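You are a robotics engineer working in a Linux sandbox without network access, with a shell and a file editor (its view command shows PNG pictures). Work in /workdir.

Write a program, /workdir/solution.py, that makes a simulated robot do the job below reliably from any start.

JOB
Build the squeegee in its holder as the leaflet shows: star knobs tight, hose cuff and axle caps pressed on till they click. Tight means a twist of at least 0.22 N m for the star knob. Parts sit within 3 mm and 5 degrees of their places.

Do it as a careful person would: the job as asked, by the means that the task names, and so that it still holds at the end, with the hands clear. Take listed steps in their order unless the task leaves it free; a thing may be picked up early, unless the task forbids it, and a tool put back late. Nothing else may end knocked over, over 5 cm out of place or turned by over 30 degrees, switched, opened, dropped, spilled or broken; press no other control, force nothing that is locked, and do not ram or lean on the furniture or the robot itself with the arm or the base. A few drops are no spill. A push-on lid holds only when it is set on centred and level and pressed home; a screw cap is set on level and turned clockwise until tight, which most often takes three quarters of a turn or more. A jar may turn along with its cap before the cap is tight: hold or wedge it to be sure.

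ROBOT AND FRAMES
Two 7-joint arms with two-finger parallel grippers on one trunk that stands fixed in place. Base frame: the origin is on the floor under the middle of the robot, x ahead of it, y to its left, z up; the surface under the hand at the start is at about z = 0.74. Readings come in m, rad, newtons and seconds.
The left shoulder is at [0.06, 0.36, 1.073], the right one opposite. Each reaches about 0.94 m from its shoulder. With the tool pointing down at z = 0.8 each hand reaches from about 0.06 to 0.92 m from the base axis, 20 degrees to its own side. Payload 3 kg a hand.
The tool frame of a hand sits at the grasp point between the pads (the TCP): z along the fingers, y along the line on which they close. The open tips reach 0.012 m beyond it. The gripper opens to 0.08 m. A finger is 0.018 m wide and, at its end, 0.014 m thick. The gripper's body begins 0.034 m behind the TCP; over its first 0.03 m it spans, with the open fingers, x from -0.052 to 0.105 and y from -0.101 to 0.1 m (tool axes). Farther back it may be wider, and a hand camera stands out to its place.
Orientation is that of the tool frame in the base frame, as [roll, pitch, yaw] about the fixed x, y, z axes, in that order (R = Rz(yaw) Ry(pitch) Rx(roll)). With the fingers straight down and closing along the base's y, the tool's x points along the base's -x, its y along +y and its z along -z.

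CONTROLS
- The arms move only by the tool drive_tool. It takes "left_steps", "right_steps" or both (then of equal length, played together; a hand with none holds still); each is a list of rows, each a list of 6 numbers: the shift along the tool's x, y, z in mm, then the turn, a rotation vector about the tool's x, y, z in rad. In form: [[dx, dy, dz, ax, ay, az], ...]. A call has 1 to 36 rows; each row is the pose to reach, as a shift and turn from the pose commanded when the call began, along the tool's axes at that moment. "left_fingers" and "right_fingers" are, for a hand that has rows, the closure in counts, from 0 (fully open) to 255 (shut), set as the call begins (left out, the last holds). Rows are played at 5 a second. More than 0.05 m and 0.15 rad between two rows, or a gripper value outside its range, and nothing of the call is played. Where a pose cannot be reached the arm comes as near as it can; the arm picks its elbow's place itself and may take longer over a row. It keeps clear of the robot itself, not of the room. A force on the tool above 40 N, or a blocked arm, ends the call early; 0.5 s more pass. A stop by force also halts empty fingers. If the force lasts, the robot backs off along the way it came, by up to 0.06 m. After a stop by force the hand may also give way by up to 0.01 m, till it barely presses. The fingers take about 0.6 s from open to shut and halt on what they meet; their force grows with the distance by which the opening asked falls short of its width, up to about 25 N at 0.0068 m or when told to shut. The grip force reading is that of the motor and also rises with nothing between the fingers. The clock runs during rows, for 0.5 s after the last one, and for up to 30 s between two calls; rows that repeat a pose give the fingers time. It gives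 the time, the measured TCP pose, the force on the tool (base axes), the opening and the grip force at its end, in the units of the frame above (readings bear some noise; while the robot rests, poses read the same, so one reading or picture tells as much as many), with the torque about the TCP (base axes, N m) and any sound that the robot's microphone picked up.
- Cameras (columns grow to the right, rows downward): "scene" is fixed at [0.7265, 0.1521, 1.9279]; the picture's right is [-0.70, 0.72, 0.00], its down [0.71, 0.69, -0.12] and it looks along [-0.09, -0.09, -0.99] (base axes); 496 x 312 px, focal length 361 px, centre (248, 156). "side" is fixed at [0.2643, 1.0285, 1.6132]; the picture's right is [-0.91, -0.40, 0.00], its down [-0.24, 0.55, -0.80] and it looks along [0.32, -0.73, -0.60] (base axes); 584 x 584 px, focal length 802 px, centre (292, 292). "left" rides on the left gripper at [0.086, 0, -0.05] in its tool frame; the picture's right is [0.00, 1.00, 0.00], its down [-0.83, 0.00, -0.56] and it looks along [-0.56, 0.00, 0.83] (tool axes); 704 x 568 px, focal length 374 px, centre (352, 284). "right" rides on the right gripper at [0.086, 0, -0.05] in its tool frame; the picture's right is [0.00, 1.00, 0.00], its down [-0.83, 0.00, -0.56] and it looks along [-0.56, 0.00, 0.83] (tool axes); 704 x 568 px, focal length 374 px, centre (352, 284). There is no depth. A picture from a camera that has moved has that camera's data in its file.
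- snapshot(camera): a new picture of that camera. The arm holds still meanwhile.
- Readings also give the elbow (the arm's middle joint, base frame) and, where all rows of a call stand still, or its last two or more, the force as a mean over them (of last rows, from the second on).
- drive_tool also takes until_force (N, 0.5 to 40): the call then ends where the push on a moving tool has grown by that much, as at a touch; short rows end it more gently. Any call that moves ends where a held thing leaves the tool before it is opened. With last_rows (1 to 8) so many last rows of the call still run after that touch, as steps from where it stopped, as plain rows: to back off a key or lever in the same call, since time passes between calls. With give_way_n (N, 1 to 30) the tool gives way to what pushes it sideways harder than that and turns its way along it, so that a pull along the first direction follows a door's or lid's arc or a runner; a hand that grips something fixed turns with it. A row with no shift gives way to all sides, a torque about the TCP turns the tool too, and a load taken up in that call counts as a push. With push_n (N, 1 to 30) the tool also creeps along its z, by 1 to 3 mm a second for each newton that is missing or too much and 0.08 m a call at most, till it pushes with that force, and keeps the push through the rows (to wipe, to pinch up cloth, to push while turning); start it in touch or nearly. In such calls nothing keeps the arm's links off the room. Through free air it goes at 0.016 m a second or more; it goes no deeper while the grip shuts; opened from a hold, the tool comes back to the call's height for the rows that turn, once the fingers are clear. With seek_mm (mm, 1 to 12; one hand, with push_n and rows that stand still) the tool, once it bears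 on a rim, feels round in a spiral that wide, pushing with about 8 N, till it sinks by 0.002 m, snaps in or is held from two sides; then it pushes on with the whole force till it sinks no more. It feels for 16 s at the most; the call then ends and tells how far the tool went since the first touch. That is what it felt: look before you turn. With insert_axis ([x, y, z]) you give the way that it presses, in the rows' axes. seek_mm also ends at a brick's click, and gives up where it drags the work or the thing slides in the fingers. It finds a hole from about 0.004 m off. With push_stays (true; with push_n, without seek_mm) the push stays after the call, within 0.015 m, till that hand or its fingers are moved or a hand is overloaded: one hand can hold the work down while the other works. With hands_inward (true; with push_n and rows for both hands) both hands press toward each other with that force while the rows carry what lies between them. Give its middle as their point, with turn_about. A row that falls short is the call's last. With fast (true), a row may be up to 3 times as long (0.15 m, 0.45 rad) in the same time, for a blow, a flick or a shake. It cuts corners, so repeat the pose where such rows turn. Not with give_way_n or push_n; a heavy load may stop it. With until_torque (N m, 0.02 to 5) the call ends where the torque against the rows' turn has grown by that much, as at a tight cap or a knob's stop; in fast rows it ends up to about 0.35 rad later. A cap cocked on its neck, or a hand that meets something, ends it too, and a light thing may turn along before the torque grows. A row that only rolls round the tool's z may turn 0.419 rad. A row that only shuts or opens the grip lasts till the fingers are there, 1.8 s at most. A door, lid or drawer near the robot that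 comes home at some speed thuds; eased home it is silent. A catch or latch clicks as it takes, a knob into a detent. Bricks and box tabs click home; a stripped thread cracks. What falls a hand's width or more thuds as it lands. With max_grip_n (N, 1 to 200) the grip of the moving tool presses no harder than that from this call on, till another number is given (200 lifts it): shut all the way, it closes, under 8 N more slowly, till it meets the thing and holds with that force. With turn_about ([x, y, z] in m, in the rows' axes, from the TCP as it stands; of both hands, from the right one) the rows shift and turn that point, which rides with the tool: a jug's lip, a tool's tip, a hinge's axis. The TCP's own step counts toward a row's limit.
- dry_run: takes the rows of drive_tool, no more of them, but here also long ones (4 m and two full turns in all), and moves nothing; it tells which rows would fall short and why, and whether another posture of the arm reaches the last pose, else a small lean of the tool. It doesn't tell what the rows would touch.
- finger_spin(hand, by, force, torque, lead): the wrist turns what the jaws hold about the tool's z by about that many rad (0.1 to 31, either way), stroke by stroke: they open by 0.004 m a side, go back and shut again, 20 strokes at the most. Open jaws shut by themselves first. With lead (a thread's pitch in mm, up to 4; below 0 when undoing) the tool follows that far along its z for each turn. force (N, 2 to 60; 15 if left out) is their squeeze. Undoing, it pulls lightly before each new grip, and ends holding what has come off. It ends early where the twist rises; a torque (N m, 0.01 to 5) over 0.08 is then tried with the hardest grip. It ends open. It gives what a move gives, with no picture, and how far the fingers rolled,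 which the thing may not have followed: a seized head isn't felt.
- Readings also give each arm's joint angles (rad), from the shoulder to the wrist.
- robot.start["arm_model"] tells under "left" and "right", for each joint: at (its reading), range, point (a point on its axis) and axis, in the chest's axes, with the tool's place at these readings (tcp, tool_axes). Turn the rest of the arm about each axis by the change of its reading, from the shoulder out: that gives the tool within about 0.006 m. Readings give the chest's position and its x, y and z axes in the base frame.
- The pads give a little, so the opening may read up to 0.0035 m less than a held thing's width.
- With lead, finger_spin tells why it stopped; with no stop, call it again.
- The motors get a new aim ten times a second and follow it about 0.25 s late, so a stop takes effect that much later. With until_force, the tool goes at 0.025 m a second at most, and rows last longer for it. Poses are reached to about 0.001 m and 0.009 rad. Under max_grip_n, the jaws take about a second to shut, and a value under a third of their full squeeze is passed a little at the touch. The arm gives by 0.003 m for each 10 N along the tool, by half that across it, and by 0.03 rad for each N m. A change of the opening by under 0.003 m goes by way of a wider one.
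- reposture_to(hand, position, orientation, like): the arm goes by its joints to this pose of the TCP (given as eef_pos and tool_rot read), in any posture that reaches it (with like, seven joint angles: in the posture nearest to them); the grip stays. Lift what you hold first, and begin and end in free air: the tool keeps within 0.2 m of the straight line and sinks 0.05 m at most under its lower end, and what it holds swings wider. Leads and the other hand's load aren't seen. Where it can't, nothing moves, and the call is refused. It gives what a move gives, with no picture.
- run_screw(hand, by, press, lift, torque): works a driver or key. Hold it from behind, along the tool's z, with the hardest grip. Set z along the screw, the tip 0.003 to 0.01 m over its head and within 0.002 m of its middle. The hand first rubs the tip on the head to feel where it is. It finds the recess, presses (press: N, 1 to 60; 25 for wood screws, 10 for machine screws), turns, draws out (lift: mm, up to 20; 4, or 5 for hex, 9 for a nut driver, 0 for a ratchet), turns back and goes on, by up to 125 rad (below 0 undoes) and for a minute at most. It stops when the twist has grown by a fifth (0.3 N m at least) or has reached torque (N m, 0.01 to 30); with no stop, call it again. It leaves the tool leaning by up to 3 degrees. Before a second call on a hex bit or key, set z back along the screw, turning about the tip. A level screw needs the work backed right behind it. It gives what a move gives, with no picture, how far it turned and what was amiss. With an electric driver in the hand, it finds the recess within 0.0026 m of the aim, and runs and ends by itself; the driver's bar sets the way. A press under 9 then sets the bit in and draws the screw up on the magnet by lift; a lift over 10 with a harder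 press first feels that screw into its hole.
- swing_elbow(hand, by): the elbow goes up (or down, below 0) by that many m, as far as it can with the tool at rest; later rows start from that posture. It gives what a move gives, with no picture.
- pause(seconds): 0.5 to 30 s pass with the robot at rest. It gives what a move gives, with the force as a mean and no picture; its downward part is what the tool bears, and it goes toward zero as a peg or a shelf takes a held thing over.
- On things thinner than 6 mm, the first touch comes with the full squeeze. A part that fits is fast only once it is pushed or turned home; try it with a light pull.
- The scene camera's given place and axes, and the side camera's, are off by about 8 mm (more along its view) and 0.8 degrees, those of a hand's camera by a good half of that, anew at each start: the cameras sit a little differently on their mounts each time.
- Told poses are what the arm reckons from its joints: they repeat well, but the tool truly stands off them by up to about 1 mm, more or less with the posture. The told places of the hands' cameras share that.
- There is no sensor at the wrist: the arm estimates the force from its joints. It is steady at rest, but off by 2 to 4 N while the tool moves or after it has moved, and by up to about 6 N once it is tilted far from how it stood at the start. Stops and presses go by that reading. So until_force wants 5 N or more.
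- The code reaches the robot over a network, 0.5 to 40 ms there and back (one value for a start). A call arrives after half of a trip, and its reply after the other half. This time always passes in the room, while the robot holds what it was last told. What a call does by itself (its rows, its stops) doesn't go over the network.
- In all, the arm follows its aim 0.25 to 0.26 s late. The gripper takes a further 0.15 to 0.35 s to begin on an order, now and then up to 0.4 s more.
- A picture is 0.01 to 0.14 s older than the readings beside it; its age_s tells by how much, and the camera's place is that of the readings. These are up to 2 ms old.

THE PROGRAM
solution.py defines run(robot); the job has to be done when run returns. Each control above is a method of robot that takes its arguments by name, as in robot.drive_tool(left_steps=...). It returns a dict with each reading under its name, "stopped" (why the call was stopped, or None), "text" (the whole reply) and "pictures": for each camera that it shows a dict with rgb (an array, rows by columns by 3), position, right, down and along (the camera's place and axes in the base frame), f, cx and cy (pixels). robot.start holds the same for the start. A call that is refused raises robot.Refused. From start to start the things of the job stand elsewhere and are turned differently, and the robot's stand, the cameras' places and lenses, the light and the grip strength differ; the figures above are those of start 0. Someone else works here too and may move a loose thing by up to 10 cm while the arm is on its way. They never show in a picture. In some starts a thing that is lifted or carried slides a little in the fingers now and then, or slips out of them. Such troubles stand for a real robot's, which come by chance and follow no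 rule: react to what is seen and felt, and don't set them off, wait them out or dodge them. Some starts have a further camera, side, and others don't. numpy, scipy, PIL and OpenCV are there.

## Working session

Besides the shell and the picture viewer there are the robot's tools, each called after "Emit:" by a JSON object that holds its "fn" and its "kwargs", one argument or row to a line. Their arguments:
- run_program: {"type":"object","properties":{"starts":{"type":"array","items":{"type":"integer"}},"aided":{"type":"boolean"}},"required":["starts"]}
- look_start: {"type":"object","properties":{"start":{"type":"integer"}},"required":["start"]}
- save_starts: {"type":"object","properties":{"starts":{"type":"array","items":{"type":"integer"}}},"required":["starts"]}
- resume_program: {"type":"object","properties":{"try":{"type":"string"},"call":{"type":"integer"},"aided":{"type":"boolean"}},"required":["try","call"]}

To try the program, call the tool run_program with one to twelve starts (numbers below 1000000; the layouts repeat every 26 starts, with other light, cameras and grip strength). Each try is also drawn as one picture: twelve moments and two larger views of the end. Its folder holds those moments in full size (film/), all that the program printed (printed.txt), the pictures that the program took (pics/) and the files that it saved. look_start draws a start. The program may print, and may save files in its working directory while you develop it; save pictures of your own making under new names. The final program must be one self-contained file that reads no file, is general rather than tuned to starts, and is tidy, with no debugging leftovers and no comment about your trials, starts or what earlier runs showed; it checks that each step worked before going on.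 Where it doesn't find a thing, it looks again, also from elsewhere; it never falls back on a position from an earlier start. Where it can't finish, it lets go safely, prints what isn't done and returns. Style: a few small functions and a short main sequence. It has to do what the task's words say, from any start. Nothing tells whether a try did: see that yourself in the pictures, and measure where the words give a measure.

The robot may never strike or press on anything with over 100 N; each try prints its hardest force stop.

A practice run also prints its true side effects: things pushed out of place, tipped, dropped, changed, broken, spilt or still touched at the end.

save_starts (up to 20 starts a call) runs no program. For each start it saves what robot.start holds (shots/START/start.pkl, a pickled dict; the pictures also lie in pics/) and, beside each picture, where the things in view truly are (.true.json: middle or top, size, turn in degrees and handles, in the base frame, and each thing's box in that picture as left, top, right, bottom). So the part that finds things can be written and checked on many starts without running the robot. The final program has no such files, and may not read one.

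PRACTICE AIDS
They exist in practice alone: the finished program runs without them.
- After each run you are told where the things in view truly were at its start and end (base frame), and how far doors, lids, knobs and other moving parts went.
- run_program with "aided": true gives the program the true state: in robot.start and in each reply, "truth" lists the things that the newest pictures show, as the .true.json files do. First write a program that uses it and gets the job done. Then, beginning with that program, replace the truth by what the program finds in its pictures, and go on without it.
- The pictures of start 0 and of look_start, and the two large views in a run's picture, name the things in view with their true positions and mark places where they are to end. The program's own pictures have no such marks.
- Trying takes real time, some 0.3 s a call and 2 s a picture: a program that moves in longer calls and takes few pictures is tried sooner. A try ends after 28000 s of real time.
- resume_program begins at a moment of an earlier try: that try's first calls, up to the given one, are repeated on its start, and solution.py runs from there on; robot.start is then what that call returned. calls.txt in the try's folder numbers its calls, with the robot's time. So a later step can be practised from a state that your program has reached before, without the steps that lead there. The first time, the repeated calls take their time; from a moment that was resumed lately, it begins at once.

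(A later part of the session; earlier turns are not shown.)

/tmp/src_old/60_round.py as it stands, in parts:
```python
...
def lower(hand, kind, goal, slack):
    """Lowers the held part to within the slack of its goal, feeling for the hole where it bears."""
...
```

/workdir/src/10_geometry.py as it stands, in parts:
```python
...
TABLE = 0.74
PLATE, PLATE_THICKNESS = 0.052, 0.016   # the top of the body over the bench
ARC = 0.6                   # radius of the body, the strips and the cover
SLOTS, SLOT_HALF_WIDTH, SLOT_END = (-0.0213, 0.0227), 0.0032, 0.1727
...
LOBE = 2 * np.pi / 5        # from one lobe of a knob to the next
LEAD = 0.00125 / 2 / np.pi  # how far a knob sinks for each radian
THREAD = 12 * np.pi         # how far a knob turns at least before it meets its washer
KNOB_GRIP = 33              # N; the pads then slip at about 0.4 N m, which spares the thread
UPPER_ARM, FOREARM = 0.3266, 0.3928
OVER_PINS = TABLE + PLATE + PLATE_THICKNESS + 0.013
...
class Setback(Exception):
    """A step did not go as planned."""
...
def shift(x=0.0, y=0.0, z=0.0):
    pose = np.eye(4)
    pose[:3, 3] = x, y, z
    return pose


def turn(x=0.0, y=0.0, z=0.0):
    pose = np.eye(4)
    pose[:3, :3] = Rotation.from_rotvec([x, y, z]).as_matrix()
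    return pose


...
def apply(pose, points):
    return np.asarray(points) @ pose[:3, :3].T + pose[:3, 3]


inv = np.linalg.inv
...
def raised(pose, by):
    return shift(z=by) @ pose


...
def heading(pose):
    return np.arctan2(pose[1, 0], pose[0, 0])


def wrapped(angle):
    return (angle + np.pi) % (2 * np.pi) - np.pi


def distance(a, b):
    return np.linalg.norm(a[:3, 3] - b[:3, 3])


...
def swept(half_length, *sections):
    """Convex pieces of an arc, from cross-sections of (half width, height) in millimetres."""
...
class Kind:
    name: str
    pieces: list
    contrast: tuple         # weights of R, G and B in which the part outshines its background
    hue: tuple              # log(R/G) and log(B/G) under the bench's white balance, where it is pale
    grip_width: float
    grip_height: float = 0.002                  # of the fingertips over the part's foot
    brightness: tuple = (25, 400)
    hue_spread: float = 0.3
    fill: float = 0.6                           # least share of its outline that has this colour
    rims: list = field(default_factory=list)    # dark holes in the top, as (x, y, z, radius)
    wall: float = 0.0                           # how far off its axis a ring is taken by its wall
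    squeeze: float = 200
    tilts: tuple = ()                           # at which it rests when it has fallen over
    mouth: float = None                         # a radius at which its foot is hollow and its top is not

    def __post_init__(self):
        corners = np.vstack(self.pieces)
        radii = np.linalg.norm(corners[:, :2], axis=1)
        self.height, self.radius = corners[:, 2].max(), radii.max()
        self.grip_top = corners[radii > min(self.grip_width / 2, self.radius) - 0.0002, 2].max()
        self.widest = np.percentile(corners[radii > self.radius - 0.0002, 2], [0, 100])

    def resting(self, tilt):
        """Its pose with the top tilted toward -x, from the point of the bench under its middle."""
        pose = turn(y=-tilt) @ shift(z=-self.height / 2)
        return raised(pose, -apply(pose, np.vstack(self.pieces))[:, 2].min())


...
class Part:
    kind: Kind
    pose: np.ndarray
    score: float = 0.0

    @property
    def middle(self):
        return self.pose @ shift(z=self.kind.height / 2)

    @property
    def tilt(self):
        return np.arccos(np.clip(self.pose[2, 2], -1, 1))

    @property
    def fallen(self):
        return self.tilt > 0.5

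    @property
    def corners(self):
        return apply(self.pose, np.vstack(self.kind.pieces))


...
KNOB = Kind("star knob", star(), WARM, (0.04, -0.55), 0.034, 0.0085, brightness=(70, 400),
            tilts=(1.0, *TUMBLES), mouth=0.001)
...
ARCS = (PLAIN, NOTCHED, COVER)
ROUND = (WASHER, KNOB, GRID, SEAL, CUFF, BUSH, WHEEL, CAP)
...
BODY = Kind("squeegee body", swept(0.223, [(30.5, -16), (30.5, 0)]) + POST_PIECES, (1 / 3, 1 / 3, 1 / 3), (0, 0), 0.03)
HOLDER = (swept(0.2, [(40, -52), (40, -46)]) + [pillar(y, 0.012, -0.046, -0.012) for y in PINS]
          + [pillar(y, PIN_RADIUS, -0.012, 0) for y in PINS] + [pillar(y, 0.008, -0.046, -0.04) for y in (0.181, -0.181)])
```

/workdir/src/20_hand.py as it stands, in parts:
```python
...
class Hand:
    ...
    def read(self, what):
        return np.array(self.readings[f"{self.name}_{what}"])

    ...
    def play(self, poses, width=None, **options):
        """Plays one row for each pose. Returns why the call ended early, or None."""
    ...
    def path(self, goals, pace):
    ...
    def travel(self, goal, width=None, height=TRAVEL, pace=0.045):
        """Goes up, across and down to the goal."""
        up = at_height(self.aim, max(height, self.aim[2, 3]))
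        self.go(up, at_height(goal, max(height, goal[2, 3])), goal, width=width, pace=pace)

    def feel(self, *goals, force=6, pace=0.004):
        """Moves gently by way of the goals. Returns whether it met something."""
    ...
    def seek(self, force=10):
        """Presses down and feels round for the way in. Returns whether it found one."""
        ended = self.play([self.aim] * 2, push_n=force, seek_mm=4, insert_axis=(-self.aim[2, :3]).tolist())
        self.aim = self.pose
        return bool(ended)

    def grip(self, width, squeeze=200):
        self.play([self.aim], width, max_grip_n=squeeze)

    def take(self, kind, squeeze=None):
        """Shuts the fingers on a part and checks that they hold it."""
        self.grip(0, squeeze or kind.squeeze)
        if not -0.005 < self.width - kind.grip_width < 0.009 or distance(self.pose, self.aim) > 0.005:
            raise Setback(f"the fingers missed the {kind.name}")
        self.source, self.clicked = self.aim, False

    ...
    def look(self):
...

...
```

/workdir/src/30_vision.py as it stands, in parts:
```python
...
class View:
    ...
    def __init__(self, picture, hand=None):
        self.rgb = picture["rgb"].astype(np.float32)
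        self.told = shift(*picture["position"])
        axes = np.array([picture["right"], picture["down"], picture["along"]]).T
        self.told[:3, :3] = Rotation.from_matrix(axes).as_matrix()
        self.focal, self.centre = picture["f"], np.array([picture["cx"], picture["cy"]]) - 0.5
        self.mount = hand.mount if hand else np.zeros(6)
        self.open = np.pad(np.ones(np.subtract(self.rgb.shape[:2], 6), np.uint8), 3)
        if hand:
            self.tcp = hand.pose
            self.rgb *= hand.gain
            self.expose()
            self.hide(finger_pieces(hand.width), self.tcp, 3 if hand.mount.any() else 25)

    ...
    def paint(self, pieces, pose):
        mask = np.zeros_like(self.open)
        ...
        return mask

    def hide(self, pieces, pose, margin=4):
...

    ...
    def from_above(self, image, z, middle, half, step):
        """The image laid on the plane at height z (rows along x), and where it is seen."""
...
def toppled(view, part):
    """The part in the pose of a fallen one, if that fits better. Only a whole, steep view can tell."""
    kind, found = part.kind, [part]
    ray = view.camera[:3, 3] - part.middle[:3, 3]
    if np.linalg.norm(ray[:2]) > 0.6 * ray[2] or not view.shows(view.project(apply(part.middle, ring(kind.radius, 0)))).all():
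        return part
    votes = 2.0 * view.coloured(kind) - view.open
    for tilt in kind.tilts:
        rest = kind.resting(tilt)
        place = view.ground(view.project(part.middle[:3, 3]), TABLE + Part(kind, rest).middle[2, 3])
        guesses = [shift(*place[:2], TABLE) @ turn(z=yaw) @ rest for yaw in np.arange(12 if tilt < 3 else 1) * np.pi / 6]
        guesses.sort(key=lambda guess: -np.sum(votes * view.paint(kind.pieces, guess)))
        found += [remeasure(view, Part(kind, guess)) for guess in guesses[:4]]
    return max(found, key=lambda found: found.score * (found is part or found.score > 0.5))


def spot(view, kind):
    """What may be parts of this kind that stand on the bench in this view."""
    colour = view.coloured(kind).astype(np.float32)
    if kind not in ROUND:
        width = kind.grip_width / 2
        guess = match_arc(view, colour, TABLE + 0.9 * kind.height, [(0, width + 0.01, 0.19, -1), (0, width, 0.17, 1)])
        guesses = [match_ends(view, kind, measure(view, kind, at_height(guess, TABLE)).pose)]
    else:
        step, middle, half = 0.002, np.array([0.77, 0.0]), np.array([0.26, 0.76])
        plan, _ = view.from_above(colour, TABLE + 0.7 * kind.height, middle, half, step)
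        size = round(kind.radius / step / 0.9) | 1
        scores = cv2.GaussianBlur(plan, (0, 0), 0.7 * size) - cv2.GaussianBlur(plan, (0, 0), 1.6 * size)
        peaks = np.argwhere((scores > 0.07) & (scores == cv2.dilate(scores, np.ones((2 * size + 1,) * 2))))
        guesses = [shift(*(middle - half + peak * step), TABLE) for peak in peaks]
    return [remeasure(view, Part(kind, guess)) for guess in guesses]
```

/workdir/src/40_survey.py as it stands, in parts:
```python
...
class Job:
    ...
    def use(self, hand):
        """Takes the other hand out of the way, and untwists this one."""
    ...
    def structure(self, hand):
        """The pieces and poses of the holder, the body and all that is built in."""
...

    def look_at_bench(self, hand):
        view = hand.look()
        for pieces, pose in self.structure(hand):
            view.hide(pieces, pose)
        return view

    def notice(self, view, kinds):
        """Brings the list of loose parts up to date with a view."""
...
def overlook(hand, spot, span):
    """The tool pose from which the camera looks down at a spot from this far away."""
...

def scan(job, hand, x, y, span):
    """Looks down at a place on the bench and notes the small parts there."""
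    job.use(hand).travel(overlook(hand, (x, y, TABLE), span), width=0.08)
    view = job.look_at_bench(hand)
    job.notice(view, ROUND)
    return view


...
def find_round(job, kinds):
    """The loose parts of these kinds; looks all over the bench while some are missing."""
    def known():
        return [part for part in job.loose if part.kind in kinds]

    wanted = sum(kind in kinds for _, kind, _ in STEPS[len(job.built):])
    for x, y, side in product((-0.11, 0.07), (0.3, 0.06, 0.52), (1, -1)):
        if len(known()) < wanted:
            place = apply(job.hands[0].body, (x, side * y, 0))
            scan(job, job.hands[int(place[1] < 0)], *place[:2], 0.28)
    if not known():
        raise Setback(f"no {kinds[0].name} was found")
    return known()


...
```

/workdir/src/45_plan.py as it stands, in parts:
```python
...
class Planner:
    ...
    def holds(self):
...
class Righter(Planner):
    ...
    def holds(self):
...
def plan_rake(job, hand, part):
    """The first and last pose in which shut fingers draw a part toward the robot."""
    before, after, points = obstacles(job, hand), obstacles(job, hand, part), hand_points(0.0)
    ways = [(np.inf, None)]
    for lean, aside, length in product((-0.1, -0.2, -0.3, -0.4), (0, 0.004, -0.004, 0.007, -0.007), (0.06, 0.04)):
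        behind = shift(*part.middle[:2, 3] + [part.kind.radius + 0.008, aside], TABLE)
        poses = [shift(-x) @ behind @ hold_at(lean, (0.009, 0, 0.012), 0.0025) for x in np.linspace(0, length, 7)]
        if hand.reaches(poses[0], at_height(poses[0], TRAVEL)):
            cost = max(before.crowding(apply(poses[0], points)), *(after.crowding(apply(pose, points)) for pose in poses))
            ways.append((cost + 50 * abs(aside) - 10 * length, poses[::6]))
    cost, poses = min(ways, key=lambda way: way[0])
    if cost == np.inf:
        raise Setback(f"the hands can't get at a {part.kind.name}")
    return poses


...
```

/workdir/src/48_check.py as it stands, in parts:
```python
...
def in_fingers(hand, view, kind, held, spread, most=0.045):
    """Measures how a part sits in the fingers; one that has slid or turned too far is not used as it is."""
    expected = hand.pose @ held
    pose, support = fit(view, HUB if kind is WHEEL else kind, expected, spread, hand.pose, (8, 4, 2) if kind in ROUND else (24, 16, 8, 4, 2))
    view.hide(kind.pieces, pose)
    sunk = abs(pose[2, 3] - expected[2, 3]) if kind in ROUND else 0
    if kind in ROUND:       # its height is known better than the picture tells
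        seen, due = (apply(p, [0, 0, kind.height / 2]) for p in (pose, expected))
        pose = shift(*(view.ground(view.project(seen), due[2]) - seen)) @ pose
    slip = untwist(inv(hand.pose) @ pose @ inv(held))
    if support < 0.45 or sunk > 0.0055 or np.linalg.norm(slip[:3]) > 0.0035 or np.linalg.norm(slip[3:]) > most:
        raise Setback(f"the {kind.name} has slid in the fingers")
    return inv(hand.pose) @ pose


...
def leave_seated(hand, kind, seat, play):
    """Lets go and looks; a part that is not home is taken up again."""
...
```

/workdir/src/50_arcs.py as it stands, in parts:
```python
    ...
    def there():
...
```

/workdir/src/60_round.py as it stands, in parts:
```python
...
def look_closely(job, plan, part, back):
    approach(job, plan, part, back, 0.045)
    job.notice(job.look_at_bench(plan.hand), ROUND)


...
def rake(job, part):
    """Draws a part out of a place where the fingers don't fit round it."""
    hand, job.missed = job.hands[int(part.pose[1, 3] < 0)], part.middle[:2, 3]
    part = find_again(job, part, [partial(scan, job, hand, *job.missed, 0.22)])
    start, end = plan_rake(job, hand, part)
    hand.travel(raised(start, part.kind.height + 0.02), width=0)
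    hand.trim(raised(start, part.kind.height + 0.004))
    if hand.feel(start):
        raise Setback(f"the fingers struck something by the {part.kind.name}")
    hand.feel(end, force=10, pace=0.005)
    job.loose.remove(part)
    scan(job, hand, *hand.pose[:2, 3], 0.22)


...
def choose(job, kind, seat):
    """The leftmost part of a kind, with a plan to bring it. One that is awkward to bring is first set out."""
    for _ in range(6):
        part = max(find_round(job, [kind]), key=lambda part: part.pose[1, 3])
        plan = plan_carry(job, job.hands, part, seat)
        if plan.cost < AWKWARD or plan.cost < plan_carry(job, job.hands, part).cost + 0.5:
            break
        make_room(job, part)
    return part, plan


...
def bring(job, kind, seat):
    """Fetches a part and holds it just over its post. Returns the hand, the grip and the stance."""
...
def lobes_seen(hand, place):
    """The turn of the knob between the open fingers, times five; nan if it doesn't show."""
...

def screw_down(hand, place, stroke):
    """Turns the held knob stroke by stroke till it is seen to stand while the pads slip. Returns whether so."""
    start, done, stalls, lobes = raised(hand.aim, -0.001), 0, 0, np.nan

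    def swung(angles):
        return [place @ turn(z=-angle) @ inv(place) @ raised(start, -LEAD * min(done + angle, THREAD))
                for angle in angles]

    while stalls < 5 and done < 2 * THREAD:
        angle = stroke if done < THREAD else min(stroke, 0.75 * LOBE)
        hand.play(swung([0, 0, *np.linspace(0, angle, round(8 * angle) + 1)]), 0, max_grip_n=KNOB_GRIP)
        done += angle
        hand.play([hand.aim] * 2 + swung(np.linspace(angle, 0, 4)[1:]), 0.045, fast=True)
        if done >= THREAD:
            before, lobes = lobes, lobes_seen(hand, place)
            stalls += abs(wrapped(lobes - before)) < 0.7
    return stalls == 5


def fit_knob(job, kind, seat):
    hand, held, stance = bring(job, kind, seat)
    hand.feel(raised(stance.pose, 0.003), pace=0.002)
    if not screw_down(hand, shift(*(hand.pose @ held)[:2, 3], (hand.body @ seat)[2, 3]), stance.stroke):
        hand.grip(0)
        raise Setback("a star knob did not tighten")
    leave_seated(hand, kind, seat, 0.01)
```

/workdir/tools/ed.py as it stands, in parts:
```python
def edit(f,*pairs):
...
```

View /tmp/a.png

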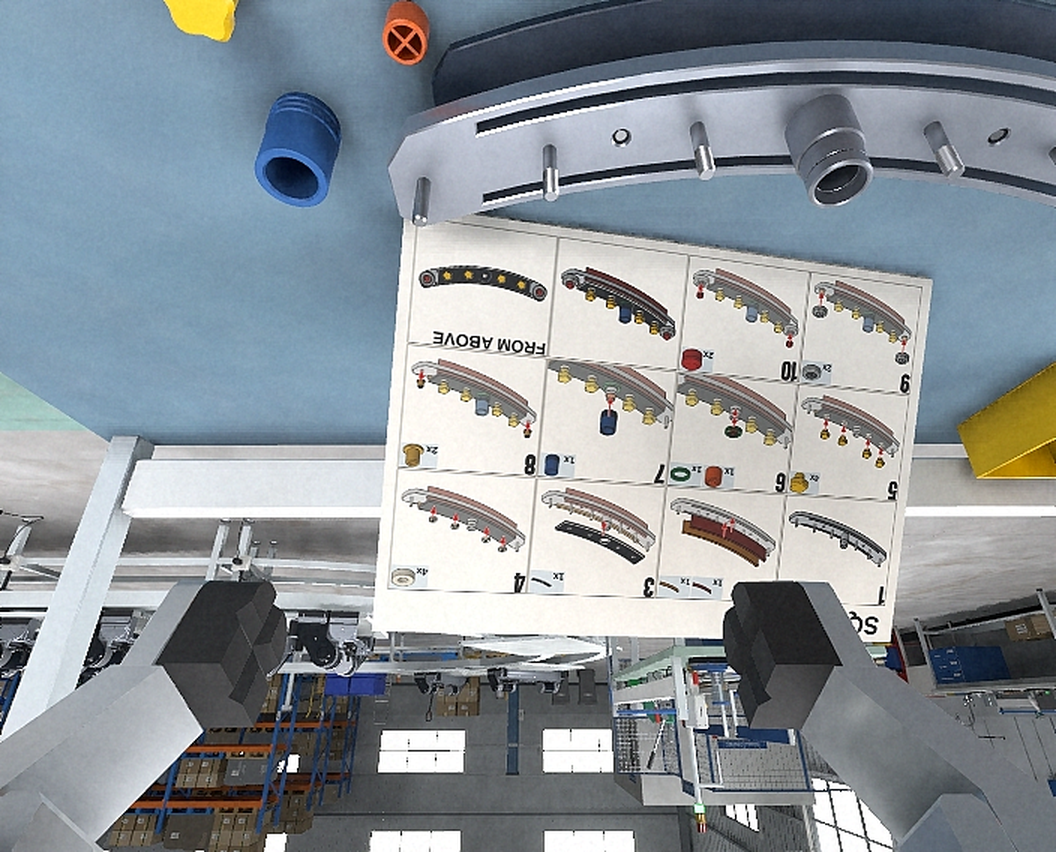

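```bash
cd /workdir && python3 - <<'E'
import sys; sys.path.insert(0,'tools')
from ed import edit
edit('10_geometry.py',
("KNOB_GRIP = 33              # N; the pads then slip at about 0.4 N m, which spares the thread\n",
 "GRIP = 33                   # N; the pads then slip on a knob at about 0.4 N m, which spares the thread\n"),
("ARC = 0.6 ","COVER_TOP = TABLE + PLATE + 0.018\nARC = 0.6 "),
("    squeeze: float = 200\n","    squeeze: float = GRIP\n"),
("""    @property
    def corners(self):""","""    @property
    def floor(self):
        \"\"\"The height of what a loose part rests on: the bench or, after a fall, the cover.\"\"\"
        return COVER_TOP if self.middle[2, 3] > COVER_TOP else TABLE

    @property
    def corners(self):"""),
("[(40, -52), (40, -46)]","[(40, -52), (40, -44.5)]"))
edit('20_hand.py',
("""    def grip(self, width, squeeze=200):
        self.play([self.aim], width, max_grip_n=squeeze)
""","""    def grip(self, width, squeeze=GRIP):
        return self.play([self.aim], width, max_grip_n=squeeze)
"""),
("""        self.grip(0, squeeze or kind.squeeze)
        if not -0.005 < self.width - kind.grip_width < 0.009 or distance(self.pose, self.aim) > 0.005:
""","""        struck = "force" in (self.grip(0, squeeze or kind.squeeze) or "") or distance(self.pose, self.aim) > 0.005
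        if struck or not self.holds(kind):
"""),
("""    def take(self, kind""","""    def holds(self, kind):
        return -0.005 < self.width - kind.grip_width < 0.009

    def take(self, kind"""))
edit('30_vision.py',
("        self.mount = hand.mount if hand else np.zeros(6)\n","        self.mount = hand.mount if hand else np.zeros(6)\n        self.floor = TABLE      # the height at which loose parts are looked for\n"),
("TABLE + Part(kind, rest).middle[2, 3])","view.floor + Part(kind, rest).middle[2, 3])"),
("shift(*place[:2], TABLE) @ turn(z=yaw) @ rest for yaw in np.arange(12 if tilt < 3 else 1) * np.pi / 6]",
 "shift(*place[:2], view.floor) @ turn(z=yaw) @ rest\n                   for yaw in np.arange(12 if tilt < 3 else 1) * np.pi / 6]"),
('''that stand on the bench in this view."""''','''that stand on the floor of this view."""'''),
("view.from_above(colour, TABLE + 0.7 * kind.height","view.from_above(colour, view.floor + 0.7 * kind.height"),
("peak * step), TABLE)","peak * step), view.floor)"))
edit('40_survey.py',
("""    def look_at_bench(self, hand):
        view = hand.look()
        for pieces, pose in self.structure(hand):
            view.hide(pieces, pose)
        return view
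""","""    def look_at_bench(self, hand, floor=TABLE):
        \"\"\"A view for loose parts on the bench or on the cover, with the rest left out.\"\"\"
        view = hand.look()
        view.floor = floor
        if floor > TABLE:
            view.open &= view.paint(swept(0.19, [(45, 18), (45, 60)]), hand.body)
        for pieces, pose in self.structure(hand):
            above = [piece for piece in pieces if apply(pose, piece)[:, 2].max() > floor + 0.003]
            if above:
                view.hide(above, pose)
        return view
"""),
('''def scan(job, hand, x, y, span):
    """Looks down at a place on the bench and notes the small parts there."""
    job.use(hand).travel(overlook(hand, (x, y, TABLE), span), width=0.08)
    view = job.look_at_bench(hand)
''','''def scan(job, hand, x, y, span, floor=TABLE):
    """Looks down at a place and notes the small parts there."""
    job.use(hand).travel(overlook(hand, (x, y, floor), span), width=0.08)
    view = job.look_at_bench(hand, floor)
'''),
('''looks all over the bench while some are missing."""''','''looks all over the bench and the cover while some are missing."""'''),
('''    for x, y, side in product((-0.11, 0.07), (0.3, 0.06, 0.52), (1, -1)):
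        if len(known()) < wanted:
            place = apply(job.hands[0].body, (x, side * y, 0))
            scan(job, job.hands[int(place[1] < 0)], *place[:2], 0.28)
''','''    places = [(x, y, 0.28, TABLE) for x in (-0.11, 0.07) for y in (0.3, 0.06, 0.52)]
    places += [(0.01, y, 0.2, COVER_TOP) for y in (0.04, 0.12) if len(job.built) >= len(ARCS)]
    for (x, y, span, floor), side in product(places, (1, -1)):
        if len(known()) < wanted:
            place = apply(job.hands[0].body, (x, side * y, 0))
            scan(job, job.hands[int(place[1] < 0)], *place[:2], span, floor)
'''))
edit('45_plan.py',("[part.kind.radius + 0.008, aside], TABLE)","[part.kind.radius + 0.008, aside], part.floor)"))
edit('48_check.py',("support < 0.45 or sunk","support < 0.35 or sunk"))
edit('60_round.py',
("job.notice(job.look_at_bench(plan.hand), ROUND)","job.notice(job.look_at_bench(plan.hand, part.floor), ROUND)"),
("[partial(scan, job, hand, *job.missed, 0.22)]","[partial(scan, job, hand, *job.missed, 0.22, part.floor)]"),
("key=lambda part: part.pose[1, 3])\n        plan = plan_carry","key=lambda part: (part.floor, part.pose[1, 3]))\n        plan = plan_carry"),
(('def screw_down',None),'''def screw_down(hand, place, stroke):
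    """Turns the held knob stroke by stroke till it is seen to stand while the pads slip.

    A slipping stroke still takes the knob a little further, so a weak grip makes more of them.
    """
    start, done, stalls, grip, lobes = raised(hand.aim, -0.001), 0, 0, GRIP, np.nan

    def swung(angles):
        return [place @ turn(z=-angle) @ inv(place) @ raised(start, -LEAD * min(done + angle, THREAD))
                for angle in angles]

    while stalls < max(5, 34 - grip) and done < 2 * THREAD:
        angle = stroke if done < THREAD else min(stroke, 0.75 * LOBE)
        hand.play(swung([0, 0, *np.linspace(0, angle, round(8 * angle) + 1)]), 0)
        if not hand.holds(KNOB):
            raise Setback("a star knob came off its stud")
        angle, grip = heading(start @ inv(hand.aim)), hand.read("grip_force")
        done += max(angle, 0.1)
        hand.play([hand.aim] * 2 + swung(np.linspace(angle, 0, 4)[1:]), 0.045, fast=True)
        if done >= THREAD:
            before, lobes = lobes, lobes_seen(hand, place)
            stalls += abs(wrapped(lobes - before)) < 0.7


def fit_knob(job, kind, seat):
    """Sets a knob on its stud, feels for the thread if it sits high, and screws it tight."""
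    hand, held, stance = bring(job, kind, seat)
    hand.feel(raised(stance.pose, 0.003), pace=0.002)
    if hand.pose[2, 3] > stance.pose[2, 3] + 0.0083:
        hand.seek()
        lower(hand, kind, stance.pose, 0.0093)
    screw_down(hand, shift(*(hand.pose @ held)[:2, 3], (hand.body @ seat)[2, 3]), stance.stroke)
    leave_seated(hand, kind, seat, 0.01)
'''))
E
python3 tools/plans.py 3 8 11 25 14 7 16 2>&1 | tail -30 | cut -c1-200
```

```text
Traceback (most recent call last):
  File "/workdir/tools/plans.py", line 39, in <module>
    job=job_of(L); t0=time.time(); OUT.clear(); clear_body(job); is_home(job.body) or fake_move(job,job.beside_body(),job.hands[0].body); job.body=np.eye(4); job.loose=[p for p in job.loose if p.kind 
                                                ~~~~~~~~~~^^^^^
  File "<string>", line 1683, in clear_body
  File "<string>", line 1602, in sight_body
  File "<string>", line 356, in travel
AttributeError: 'H' object has no attribute 'aim'
```

```bash
cd /workdir && ls && wc -l src/*.py && cat build.sh && cat tools/plans.py && cat tools/state.py
```

```text
__pycache__
build.sh
dev
pics
res.sh
runs
shots
solution.py
src
start0
tools
  244 src/10_geometry.py
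  166 src/20_hand.py
  373 src/30_vision.py
  149 src/40_survey.py
  248 src/45_plan.py
   45 src/48_check.py
  132 src/50_arcs.py
  217 src/60_round.py
  120 src/70_body.py
   73 src/80_run.py
 1767 total
#!/bin/bash
# build.sh final | build.sh [before-hooks file] ; DEV='python line' is appended after the hooks
cd /workdir
if [ "$1" = final ]; then cat src/*.py > solution.py
else cat src/*.py "$@" dev/debug.py > solution.py; echo "$DEV" >> solution.py; fi
python3 -m py_compile solution.py
"""plans every round part of every layout offline"""
import sys,time; sys.path.insert(0,'/workdir/tools')
from surv import *
def job_of(L):
    job=Job.__new__(Job); job.built=[]; job.tried=[]; job.body=np.eye(4); f=f'/workdir/dev/layout_{L}.pkl'
    if os.path.exists(f):
        bodies,loose,job.leaflet=pickle.load(open(f,'rb')); job.loose=[Part(KINDS[n],p,s) for n,p,s in loose]
    else:
        T=truth(L); c=[t for t in T if t['name']=='clamp cover'][0]['centre']
        bodies=[shift(.8546 if c[0]>.75 else .8046,round(c[1]/.05)*.05,TABLE+PLATE)]*2; job.leaflet=[]
        job.loose=[Part(KINDS[t['name']],shift(*t['centre'][:2],TABLE)@turn(z=np.radians(t.get('yaw') or 0))) for t in T if KINDS[t['name']] in ROUND]
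    job.loose=[p for p in job.loose if p.kind in ROUND]+[Part(KINDS[t['name']],shift(*t['centre'][:2],TABLE)@turn(z=np.radians(t['yaw']+90))@shift(-.0122)) for t in truth(L) if KINDS[t['name']] in ARCS]
    job.hands=[H(n,b) for n,b in zip(('left','right'),bodies)]
    return job
def name(job,part):
    rel=np.round((inv(job.hands[0].body)@part.pose)[:2,3]*1000).astype(int); rel[0]-=sag(rel[1]/1000)*1000 if abs(rel[1])<300 else 0
    return f"{part.kind.name.split()[-1]}{rel.tolist()}"
def tell(job,part,p):
    if p.cost==np.inf: return name(job,part)+' inf'
    aside=(inv(p.pick.pose)@part.pose)[1,3]*1000
    return f"{name(job,part)} {p.cost:.1f} l{np.arccos(-p.hold[2,2]):.2f} o{(p.pick.opening-part.kind.grip_width)*1000:.0f} s{p.pick.slide} a{aside:.0f} pk{p.pick.cost:.1f} put{p.put.cost:.1f}"
OUT=[]
def fake_set_out(job,part,plan=None):
    plan=plan or plan_carry(job,job.hands,part); OUT.append('SO '+tell(job,part,plan) if plan.cost>1 else 'so')
    if plan.cost==np.inf: job.loose.remove(part); return
    part.pose=plan.put.pose@inv(plan.hold)
G=make_room.__globals__; G['set_out']=fake_set_out
G['find_arc']=lambda job,hand,kind:[p for p in job.loose if p.kind is kind][0]
Job.use=lambda s,h:h
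G['find_round']=lambda job,kinds:[p for p in job.loose if p.kind in kinds]
def fake_move(job,hand,goal):
    g=neck_grip(job,hand,goal); OUT.append(f'BODY y{abs(g[1,1]):.2f} l{np.arcsin(g[2,0]):.1f} to {mm(inv(hand.body)@goal)[:2]}'); job.body=inv(hand.body)@goal
G['move_body']=fake_move
def fake_rake(job,part):
    a,b=plan_rake(job,job.hands[int(part.pose[1,3]<0)],part); OUT.append(f'RAKE {np.round((a-part.pose)[:2,3]*1000)} l{np.arcsin(a[2,0]):.1f} {distance(a,b):.2f}'); part.pose=shift(-distance(a,b)+.007)@part.pose
G['rake']=fake_rake
if __name__=='__main__':
  for L in map(int,sys.argv[1:]):
    job=job_of(L); t0=time.time(); OUT.clear(); clear_body(job); is_home(job.body) or fake_move(job,job.beside_body(),job.hands[0].body); job.body=np.eye(4); job.loose=[p for p in job.loose if p.kind in ROUND]; OUT.append(f'[{time.time()-t0:.0f}s]')
    for step,kind,seat in STEPS:
        if kind in ROUND and any(p.kind is kind for p in job.loose):
            try: part,plan=choose(job,kind,seat)
            except Exception as e: OUT.append(f'{kind.name} {type(e).__name__}'); job.built.append(Part(kind,seat)); continue
            if plan.cost>1.5: OUT.append(tell(job,part,plan))
            if part in job.loose: job.loose.remove(part)
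        job.built.append(Part(kind,seat))
    print(L,f'{time.time()-t0:.0f}s',' | '.join(OUT),flush=True)
"""offline job from a saved state"""
import sys; sys.path.insert(0,'/workdir/tools')
from off import *
def job_of(d,call):
    st=pickle.load(open(f'{d}/state_{call}.pkl','rb')); job=Job.__new__(Job); job.hands=[]
    for x in st['hands']:
        h=Hand.__new__(Hand); h.__dict__.update(x); h.readings=st['readings']; job.hands.append(h)
    job.missed=None; job.tried=[]; job.body=st['body']; job.leaflet=st['leaflet']
    job.loose,job.built=([Part(KINDS[n],p,s) for n,p,s in st[k]] for k in('loose','built'))
    return job
```

```bash
cd /workdir && cat src/10_geometry.py src/20_hand.py
```

```text
"""Builds the squeegee in its holder, step by step as the leaflet shows.

Each hand first calibrates its camera on the slots of the squeegee body. Each part is then
found by its colour, measured by fitting its outline, measured again in the fingers, set on
with a guarded move and checked. The tool leans away from the shoulder to gain reach.
Lengths are in metres and angles in radians; a pose is a 4 x 4 matrix in the base frame.
"""
import re
from contextlib import suppress
from copy import copy
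from dataclasses import dataclass, field, replace
from functools import cache, partial
from itertools import product

import cv2
import numpy as np
from scipy.optimize import least_squares
from scipy.spatial.transform import Rotation

TABLE = 0.74
PLATE, PLATE_THICKNESS = 0.052, 0.016   # the top of the body over the bench
COVER_TOP = TABLE + PLATE + 0.018
ARC = 0.6                   # radius of the body, the strips and the cover
SLOTS, SLOT_HALF_WIDTH, SLOT_END = (-0.0213, 0.0227), 0.0032, 0.1727
STUDS, AXLES = (0.135, 0.06, -0.06, -0.135), (0.205, -0.205)
STUD_TOP, AXLE_TOP, NECK_TOP = 0.0345, 0.0315, 0.047     # over the top of the body
LOBE = 2 * np.pi / 5        # from one lobe of a knob to the next
LEAD = 0.00125 / 2 / np.pi  # how far a knob sinks for each radian
THREAD = 12 * np.pi         # how far a knob turns at least before it meets its washer
GRIP = 33                   # N; the pads then slip on a knob at about 0.4 N m, which spares the thread
UPPER_ARM, FOREARM = 0.3266, 0.3928
OVER_PINS = TABLE + PLATE + PLATE_THICKNESS + 0.013
AWKWARD = 2.5               # the cost from which a way to grip a part is avoided
TRAVEL = 0.93               # height of the TCP between places
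POSTURE = [-0.25, 0.25, 0, 2.0, -0.1, 0.7, -2.8]    # joint angles of an arm at rest


class Setback(Exception):
    """A step did not go as planned."""


# ---------------------------------------------------------------- poses

def shift(x=0.0, y=0.0, z=0.0):
    pose = np.eye(4)
    pose[:3, 3] = x, y, z
    return pose


def turn(x=0.0, y=0.0, z=0.0):
    pose = np.eye(4)
    pose[:3, :3] = Rotation.from_rotvec([x, y, z]).as_matrix()
    return pose


def twist(step):
    return shift(*step[:3]) @ turn(*step[3:])


def untwist(pose):
    return np.r_[pose[:3, 3], Rotation.from_matrix(pose[:3, :3]).as_rotvec()]


def apply(pose, points):
    return np.asarray(points) @ pose[:3, :3].T + pose[:3, 3]


inv = np.linalg.inv
DOWN = np.diag([-1.0, 1.0, -1.0, 1.0])


def tool(position, yaw, lean=0.0, roll=0.0):
    """A tool pose. At yaw 0 the camera is on the robot's side; a lean lifts the camera."""
    return shift(*position) @ turn(z=yaw) @ turn(y=lean) @ turn(x=roll) @ DOWN


def raised(pose, by):
    return shift(z=by) @ pose


def at_height(pose, z):
    return raised(pose, z - pose[2, 3])


def heading(pose):
    return np.arctan2(pose[1, 0], pose[0, 0])


def wrapped(angle):
    return (angle + np.pi) % (2 * np.pi) - np.pi


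def distance(a, b):
    return np.linalg.norm(a[:3, 3] - b[:3, 3])


def sag(y):
    """How far the arc runs ahead of its middle at y."""
    return ARC - np.sqrt(ARC ** 2 - np.square(y))


def on_arc(y, z=0.0, x=0.0):
    return shift(sag(y) + x, y, z)


def slid(pose, by):
    """The pose of an arc that has slid along itself."""
    return pose @ shift(ARC) @ turn(z=by / ARC) @ shift(-ARC)


# ---------------------------------------------------------------- parts

def ring(radius, z, count=32, lobes=0.0):
    angle = np.linspace(0, 2 * np.pi, count, endpoint=False)
    radius = radius + lobes * np.cos(5 * angle)
    return np.c_[radius * np.cos(angle), radius * np.sin(angle), np.full(count, z)]


def turned(*profile):
    """A convex turned piece, from (radius, height) pairs in millimetres."""
    return [np.vstack([ring(r / 1000, z / 1000) for r, z in profile])]


def pillar(y, radius, foot, top):
    """A round piece that stands on the arc at y."""
    return apply(on_arc(y), np.vstack([ring(radius, foot), ring(radius, top)]))


def swept(half_length, *sections):
    """Convex pieces of an arc, from cross-sections of (half width, height) in millimetres."""
    pieces, stations = [], np.linspace(-half_length, half_length, 19)
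    for section in sections:
        cuts = [[(sag(y) + side * w / 1000, y, z / 1000) for w, z in section for side in (-1, 1)]
                for y in stations]
        pieces += [np.array(a + b) for a, b in zip(cuts, cuts[1:])]
    return pieces


def star():
    """Convex pieces of the star knob: its hub and the wedges of its five-lobed head."""
    rings = [ring(r / 1000, z / 1000, 40, 0.00175) for r, z in ((14.9, 13.8), (15.7, 14.7), (15.7, 24), (13.7, 26))]
    wedges = [np.array([r[j] for r in rings for j in (i - 1, i)] + [(0, 0, 0.0138), (0, 0, 0.026)])
              for i in range(40)]
    return wedges + turned((8.2, 0), (9.2, 1), (9.2, 14))


@dataclass(eq=False)
class Kind:
    name: str
    pieces: list
    contrast: tuple         # weights of R, G and B in which the part outshines its background
    hue: tuple              # log(R/G) and log(B/G) under the bench's white balance, where it is pale
    grip_width: float
    grip_height: float = 0.002                  # of the fingertips over the part's foot
    brightness: tuple = (25, 400)
    hue_spread: float = 0.3
    fill: float = 0.6                           # least share of its outline that has this colour
    rims: list = field(default_factory=list)    # dark holes in the top, as (x, y, z, radius)
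    wall: float = 0.0                           # how far off its axis a ring is taken by its wall
    squeeze: float = GRIP
    tilts: tuple = ()                           # at which it rests when it has fallen over
    mouth: float = None                         # a radius at which its foot is hollow and its top is not

    def __post_init__(self):
        corners = np.vstack(self.pieces)
        radii = np.linalg.norm(corners[:, :2], axis=1)
        self.height, self.radius = corners[:, 2].max(), radii.max()
        self.grip_top = corners[radii > min(self.grip_width / 2, self.radius) - 0.0002, 2].max()
        self.widest = np.percentile(corners[radii > self.radius - 0.0002, 2], [0, 100])

    def resting(self, tilt):
        """Its pose with the top tilted toward -x, from the point of the bench under its middle."""
        pose = turn(y=-tilt) @ shift(z=-self.height / 2)
        return raised(pose, -apply(pose, np.vstack(self.pieces))[:, 2].min())


@dataclass(eq=False)
class Part:
    kind: Kind
    pose: np.ndarray
    score: float = 0.0

    @property
    def middle(self):
        return self.pose @ shift(z=self.kind.height / 2)

    @property
    def tilt(self):
        return np.arccos(np.clip(self.pose[2, 2], -1, 1))

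    @property
    def fallen(self):
        return self.tilt > 0.5

    @property
    def floor(self):
        """The height of what a loose part rests on: the bench or, after a fall, the cover."""
        return COVER_TOP if self.middle[2, 3] > COVER_TOP else TABLE

    @property
    def corners(self):
        return apply(self.pose, np.vstack(self.kind.pieces))


WARM, WHITE = (1, 0, -1), (1, 0, 0)
TUMBLES = (np.pi / 2, np.pi)
STRIP = swept(0.17, [(1.4, 0), (2.2, 1), (2.2, 40)], [(4.8, 40), (4.8, 48.2), (4, 49)])
PLAIN = Kind("plain rubber strip", STRIP, (1, -1, 0), (0.85, -0.05), 0.0096)
NOTCHED = Kind("notched rubber strip", STRIP, (0, 1, -1), (0.41, -0.87), 0.0096)
COVER = Kind("clamp cover", swept(0.168, [(27.5, 0), (27.5, 9)]), (0, 0, -1), (-0.04, 0.09), 0.055,
             brightness=(40, 125), hue_spread=0.12)
WASHER = Kind("thick washer", turned((11.5, 0), (12.15, 0.6), (12.15, 7.4), (11.5, 8)), (2, 0, -1.3), (-0.02, 0.03),
              0.024, brightness=(140, 400), hue_spread=0.11)
KNOB = Kind("star knob", star(), WARM, (0.04, -0.55), 0.034, 0.0085, brightness=(70, 400),
            tilts=(1.0, *TUMBLES), mouth=0.001)
GRID = Kind("debris grid", turned((11, 0), (11, 17.4), (10.4, 18)), WARM, (0.6, -0.41), 0.022, 0.0105, hue_spread=0.34,
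            fill=0.45, tilts=TUMBLES, mouth=0.0)
SEAL = Kind("neck seal", turned((22, 0), (22.6, 0.7), (22.6, 7.3), (22, 8)), (-1, 2, -1), (-0.72, -0.32), 0.009,
            0.003, hue_spread=0.45, fill=0.45, wall=0.018, squeeze=6)
CUFF = Kind("hose cuff", turned((18.6, 0), (19.6, 1), (19.6, 49.6), (18.6, 50.6)), (-1.4, 0, 1), (-0.7, 0.55),
            0.039, 0.028, tilts=(np.pi / 2,))
BUSH = Kind("flanged bush", turned((11.4, 0), (11.9, 0.5), (11.9, 2.5)) + turned((8, 2.5), (8, 19.6), (6.5, 21)),
            WARM, (0.13, -0.52), 0.016, 0.005, hue_spread=0.4, tilts=(1.8, np.pi))
WHEEL = Kind("bumper wheel", turned((25.5, 0), (27, 1.5), (27, 15.5), (25.5, 17)), WHITE, (-0.03, 0.04), 0.054,
             0.006, brightness=(150, 400), hue_spread=0.12, fill=0.45, rims=[(0, 0, 0.017, 0.0168)])
CAP = Kind("axle cap", turned((10.3, 0), (11, 0.7), (11, 12.4), (7, 14.5), (1, 15.2)), (1, -1, 0), (0.75, -0.02),
           0.022, 0.002, tilts=TUMBLES, mouth=0.001)
ARCS = (PLAIN, NOTCHED, COVER)
ROUND = (WASHER, KNOB, GRID, SEAL, CUFF, BUSH, WHEEL, CAP)
# What shows best of a part in the fingers and on the body, and which part marks another's post.
HUB = replace(WHEEL, pieces=turned((16.9, 18), (16.9, 18.1)), contrast=(-1, 0, 0), rims=[],
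              brightness=(20, 130), hue_spread=0.25)
NECK = replace(HUB, name="neck", pieces=turned((13.6, 45.8), (12.6, 47)), contrast=WHITE,
               rims=[(0, 0, 0.0466, 0.0115)], brightness=(40, 400), fill=0.2)
SHOWING = {PLAIN: replace(PLAIN, pieces=STRIP[18:]), NOTCHED: replace(NOTCHED, pieces=STRIP[18:]), WHEEL: HUB,
           GRID: replace(GRID, pieces=turned((11.3, 9), (11.3, 17.4), (10.6, 18)))}
GUIDES = {KNOB: WASHER, GRID: NECK, CUFF: SEAL, WHEEL: BUSH, CAP: WHEEL}

PINS, PIN_RADIUS = (0.1, -0.1), 0.0035
POSTS = [(0, 0.015, NECK_TOP), *((y, 0.004, STUD_TOP) for y in STUDS), *((y, 0.004, AXLE_TOP) for y in AXLES)]
POST_PIECES = [pillar(y, radius, 0, top) for y, radius, top in POSTS]
BODY = Kind("squeegee body", swept(0.223, [(30.5, -16), (30.5, 0)]) + POST_PIECES, (1 / 3, 1 / 3, 1 / 3), (0, 0), 0.03)
HOLDER = (swept(0.2, [(40, -52), (40, -44.5)]) + [pillar(y, 0.012, -0.046, -0.012) for y in PINS]
          + [pillar(y, PIN_RADIUS, -0.012, 0) for y in PINS] + [pillar(y, 0.008, -0.046, -0.04) for y in (0.181, -0.181)])


# ---------------------------------------------------------------- moving

class Hand:
    """One arm with its gripper and camera. Both hands share one dict of readings."""

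    def __init__(self, robot, name, readings):
        self.robot, self.name, self.readings = robot, name, readings
        self.side = 1 if name == "left" else -1
        model = robot.start["arm_model"][name]
        self.shoulder = np.add(readings["chest position"], model["point"][0])
        self.aim = self.pose
        self.mount = np.zeros(6)        # true place of the camera, from its told place
        self.body = None                # the squeegee body as this hand sees it
        self.gain = bench_gain(robot.start["pictures"][name])
        self.source = None              # the pose in which it took what it holds
        self.clicked = False

    def read(self, what):
        return np.array(self.readings[f"{self.name}_{what}"])

    @property
    def pose(self):
        pose = shift(*self.read("eef_pos"))
        pose[:3, :3] = Rotation.from_euler("xyz", self.read("tool_rot")).as_matrix()
        return pose

    @property
    def width(self):
        return float(self.read("gripper_width"))

    def bearing(self, position):
        return np.arctan2(position[1] - self.shoulder[1], position[0] - self.shoulder[0])

    def wrist(self, pose):
        """How far the shoulder is from the wrist along and across the tool, and the last joint's turn."""
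        x, y, z = (self.shoulder - pose[:3, 3]) @ pose[:3, :3]
        middle = -self.side * 0.8
        return z + 0.207, np.hypot(x, y) - 0.088, middle + wrapped(np.arctan2(y, x) - middle)

    def angles(self, pose):
        """Position, tilt vector and yaw of a tool pose, the yaw within the wrist's travel."""
        axis = np.cross([0, 0, -1], pose[:3, 2])
        sine = np.linalg.norm(axis)
        tilt = axis * np.arctan2(sine, -pose[2, 2]) / max(sine, 1e-12)
        near = self.bearing(pose[:3, 3]) + self.wrist(pose)[2]
        return np.r_[pose[:3, 3], tilt, near + wrapped(heading(turn(*-tilt) @ pose @ DOWN) - near)]

    def reaches(self, *poses, spare=0.006):
        """Whether the arm is long enough for the poses, and its last two joints have the travel."""
        for along, across, roll in map(self.wrist, poses):
            length = np.hypot(along, across)
            if not (0.25 < length < UPPER_ARM + FOREARM - spare and -3.55 < self.side * roll < 1.98):
                return False
            elbow = np.arccos((length ** 2 + FOREARM ** 2 - UPPER_ARM ** 2) / (2 * length * FOREARM))
            if np.arctan2(across, -along) - elbow < -0.33:
                return False
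        return True

    def play(self, poses, width=None, **options):
        """Plays one row for each pose. Returns why the call ended early, or None."""
        rows = [untwist(inv(self.aim) @ pose) * [1000, 1000, 1000, 1, 1, 1] for pose in poses]
        options[self.name + "_steps"] = np.round(rows, 5).tolist()
        if width is not None:
            options[self.name + "_fingers"] = int(np.clip(round(255 * (1 - width / 0.08)), 0, 255))
        try:
            reply = self.robot.drive_tool(**options)
        except self.robot.Refused as refusal:
            raise Setback(f"a move was refused: {refusal}") from refusal
        self.readings.update(reply)
        self.clicked |= bool(re.search(r"heard:.*(click|snap)", reply["text"]))
        short = "out of reach" if "out of reach" in reply["text"] else None
        ended = reply["stopped"] or short
        self.aim = self.pose if ended else poses[-1]
        return ended

    def path(self, goals, pace):
        poses, start = [], self.angles(self.aim)
        for goal in map(self.angles, goals):
            step = goal - start
            swing = np.linalg.norm(step[3:6]) + abs(step[6])
            count = int(max(np.linalg.norm(step[:3]) / pace, swing / 0.14)) + 1
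            for q in np.linspace(start, goal, count + 1)[1:]:
                poses.append(shift(*q[:3]) @ turn(*q[3:6]) @ turn(z=q[6]) @ DOWN)
            start = goal
        return poses

    def go(self, *goals, width=None, pace=0.045, settle=2):
        """Moves through free air by way of the goals."""
        poses = self.path(goals, pace)
        poses += poses[-1:] * settle
        while poses:
            swings = [np.linalg.norm(untwist(inv(self.aim) @ pose)[3:]) for pose in poses[:36]]
            count = next((i for i, swing in enumerate(swings) if swing > 2.8), len(swings))
            ended = self.play(poses[:count], width)
            if ended:
                raise Setback(f"the {self.name} hand was stopped: {ended}")
            poses, width = poses[count:], None
        if settle and distance(self.pose, self.aim) > 0.001:
            self.aim = self.pose

    def trim(self, goal, width=None):
        """Moves to the goal and takes up what the arm leaves of the way."""
        self.go(goal, width=width)
        miss = untwist(inv(self.pose) @ goal)
        if np.linalg.norm(miss[:3]) > 0.0004 or np.linalg.norm(miss[3:]) > 0.004:
            self.play([self.aim @ twist(miss)] * 2)

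    def travel(self, goal, width=None, height=TRAVEL, pace=0.045):
        """Goes up, across and down to the goal."""
        up = at_height(self.aim, max(height, self.aim[2, 3]))
        self.go(up, at_height(goal, max(height, goal[2, 3])), goal, width=width, pace=pace)

    def feel(self, *goals, force=6, pace=0.004):
        """Moves gently by way of the goals. Returns whether it met something."""
        poses = self.path(goals, pace)[:35]
        met = self.play(poses + poses[-1:], until_force=force)
        if met and force < 8:       # the reading jumps in free air too, so a light touch has to be felt twice
            poses = poses[np.argmin([distance(pose, self.pose) for pose in poses]) + 1:] + poses[-1:]
            met = self.play(poses, until_force=force)
        return bool(met)

    def seek(self, force=10):
        """Presses down and feels round for the way in. Returns whether it found one."""
        ended = self.play([self.aim] * 2, push_n=force, seek_mm=4, insert_axis=(-self.aim[2, :3]).tolist())
        self.aim = self.pose
        return bool(ended)

    def grip(self, width, squeeze=GRIP):
        return self.play([self.aim], width, max_grip_n=squeeze)

    def holds(self, kind):
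        return -0.005 < self.width - kind.grip_width < 0.009

    def take(self, kind, squeeze=None):
        """Shuts the fingers on a part and checks that they hold it."""
        struck = "force" in (self.grip(0, squeeze or kind.squeeze) or "") or distance(self.pose, self.aim) > 0.005
        if struck or not self.holds(kind):
            raise Setback(f"the fingers missed the {kind.name}")
        self.source, self.clicked = self.aim, False

    def let_go(self, play=0.008):
        self.grip(self.width + play)
        self.source = None
        self.go(raised(self.aim, 0.05))

    def look(self):
        return View(self.robot.snapshot(camera=self.name)["pictures"][self.name], self)

    @property
    def twisted(self):
        """Whether the shoulder has drifted toward a posture in which it runs out of travel."""
        return abs(self.read("joint angles")[[0, 2]]).max() > 1.25

    def park(self):
        rest = tool(np.r_[self.shoulder[:2] + [0.62, self.side * 0.15], 1.0], -self.side * 2.6, 0.2)
        with suppress(Setback):
            if distance(self.aim, rest) > 0.01:
                self.travel(rest)
        if self.twisted and self.aim[2, 3] > TRAVEL - 0.01:
            with suppress(self.robot.Refused):
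                self.readings.update(self.robot.reposture_to(
                    hand=self.name, position=rest[:3, 3].tolist(), like=POSTURE,
                    orientation=Rotation.from_matrix(rest[:3, :3]).as_euler("xyz").tolist()))
                self.aim = self.pose
```

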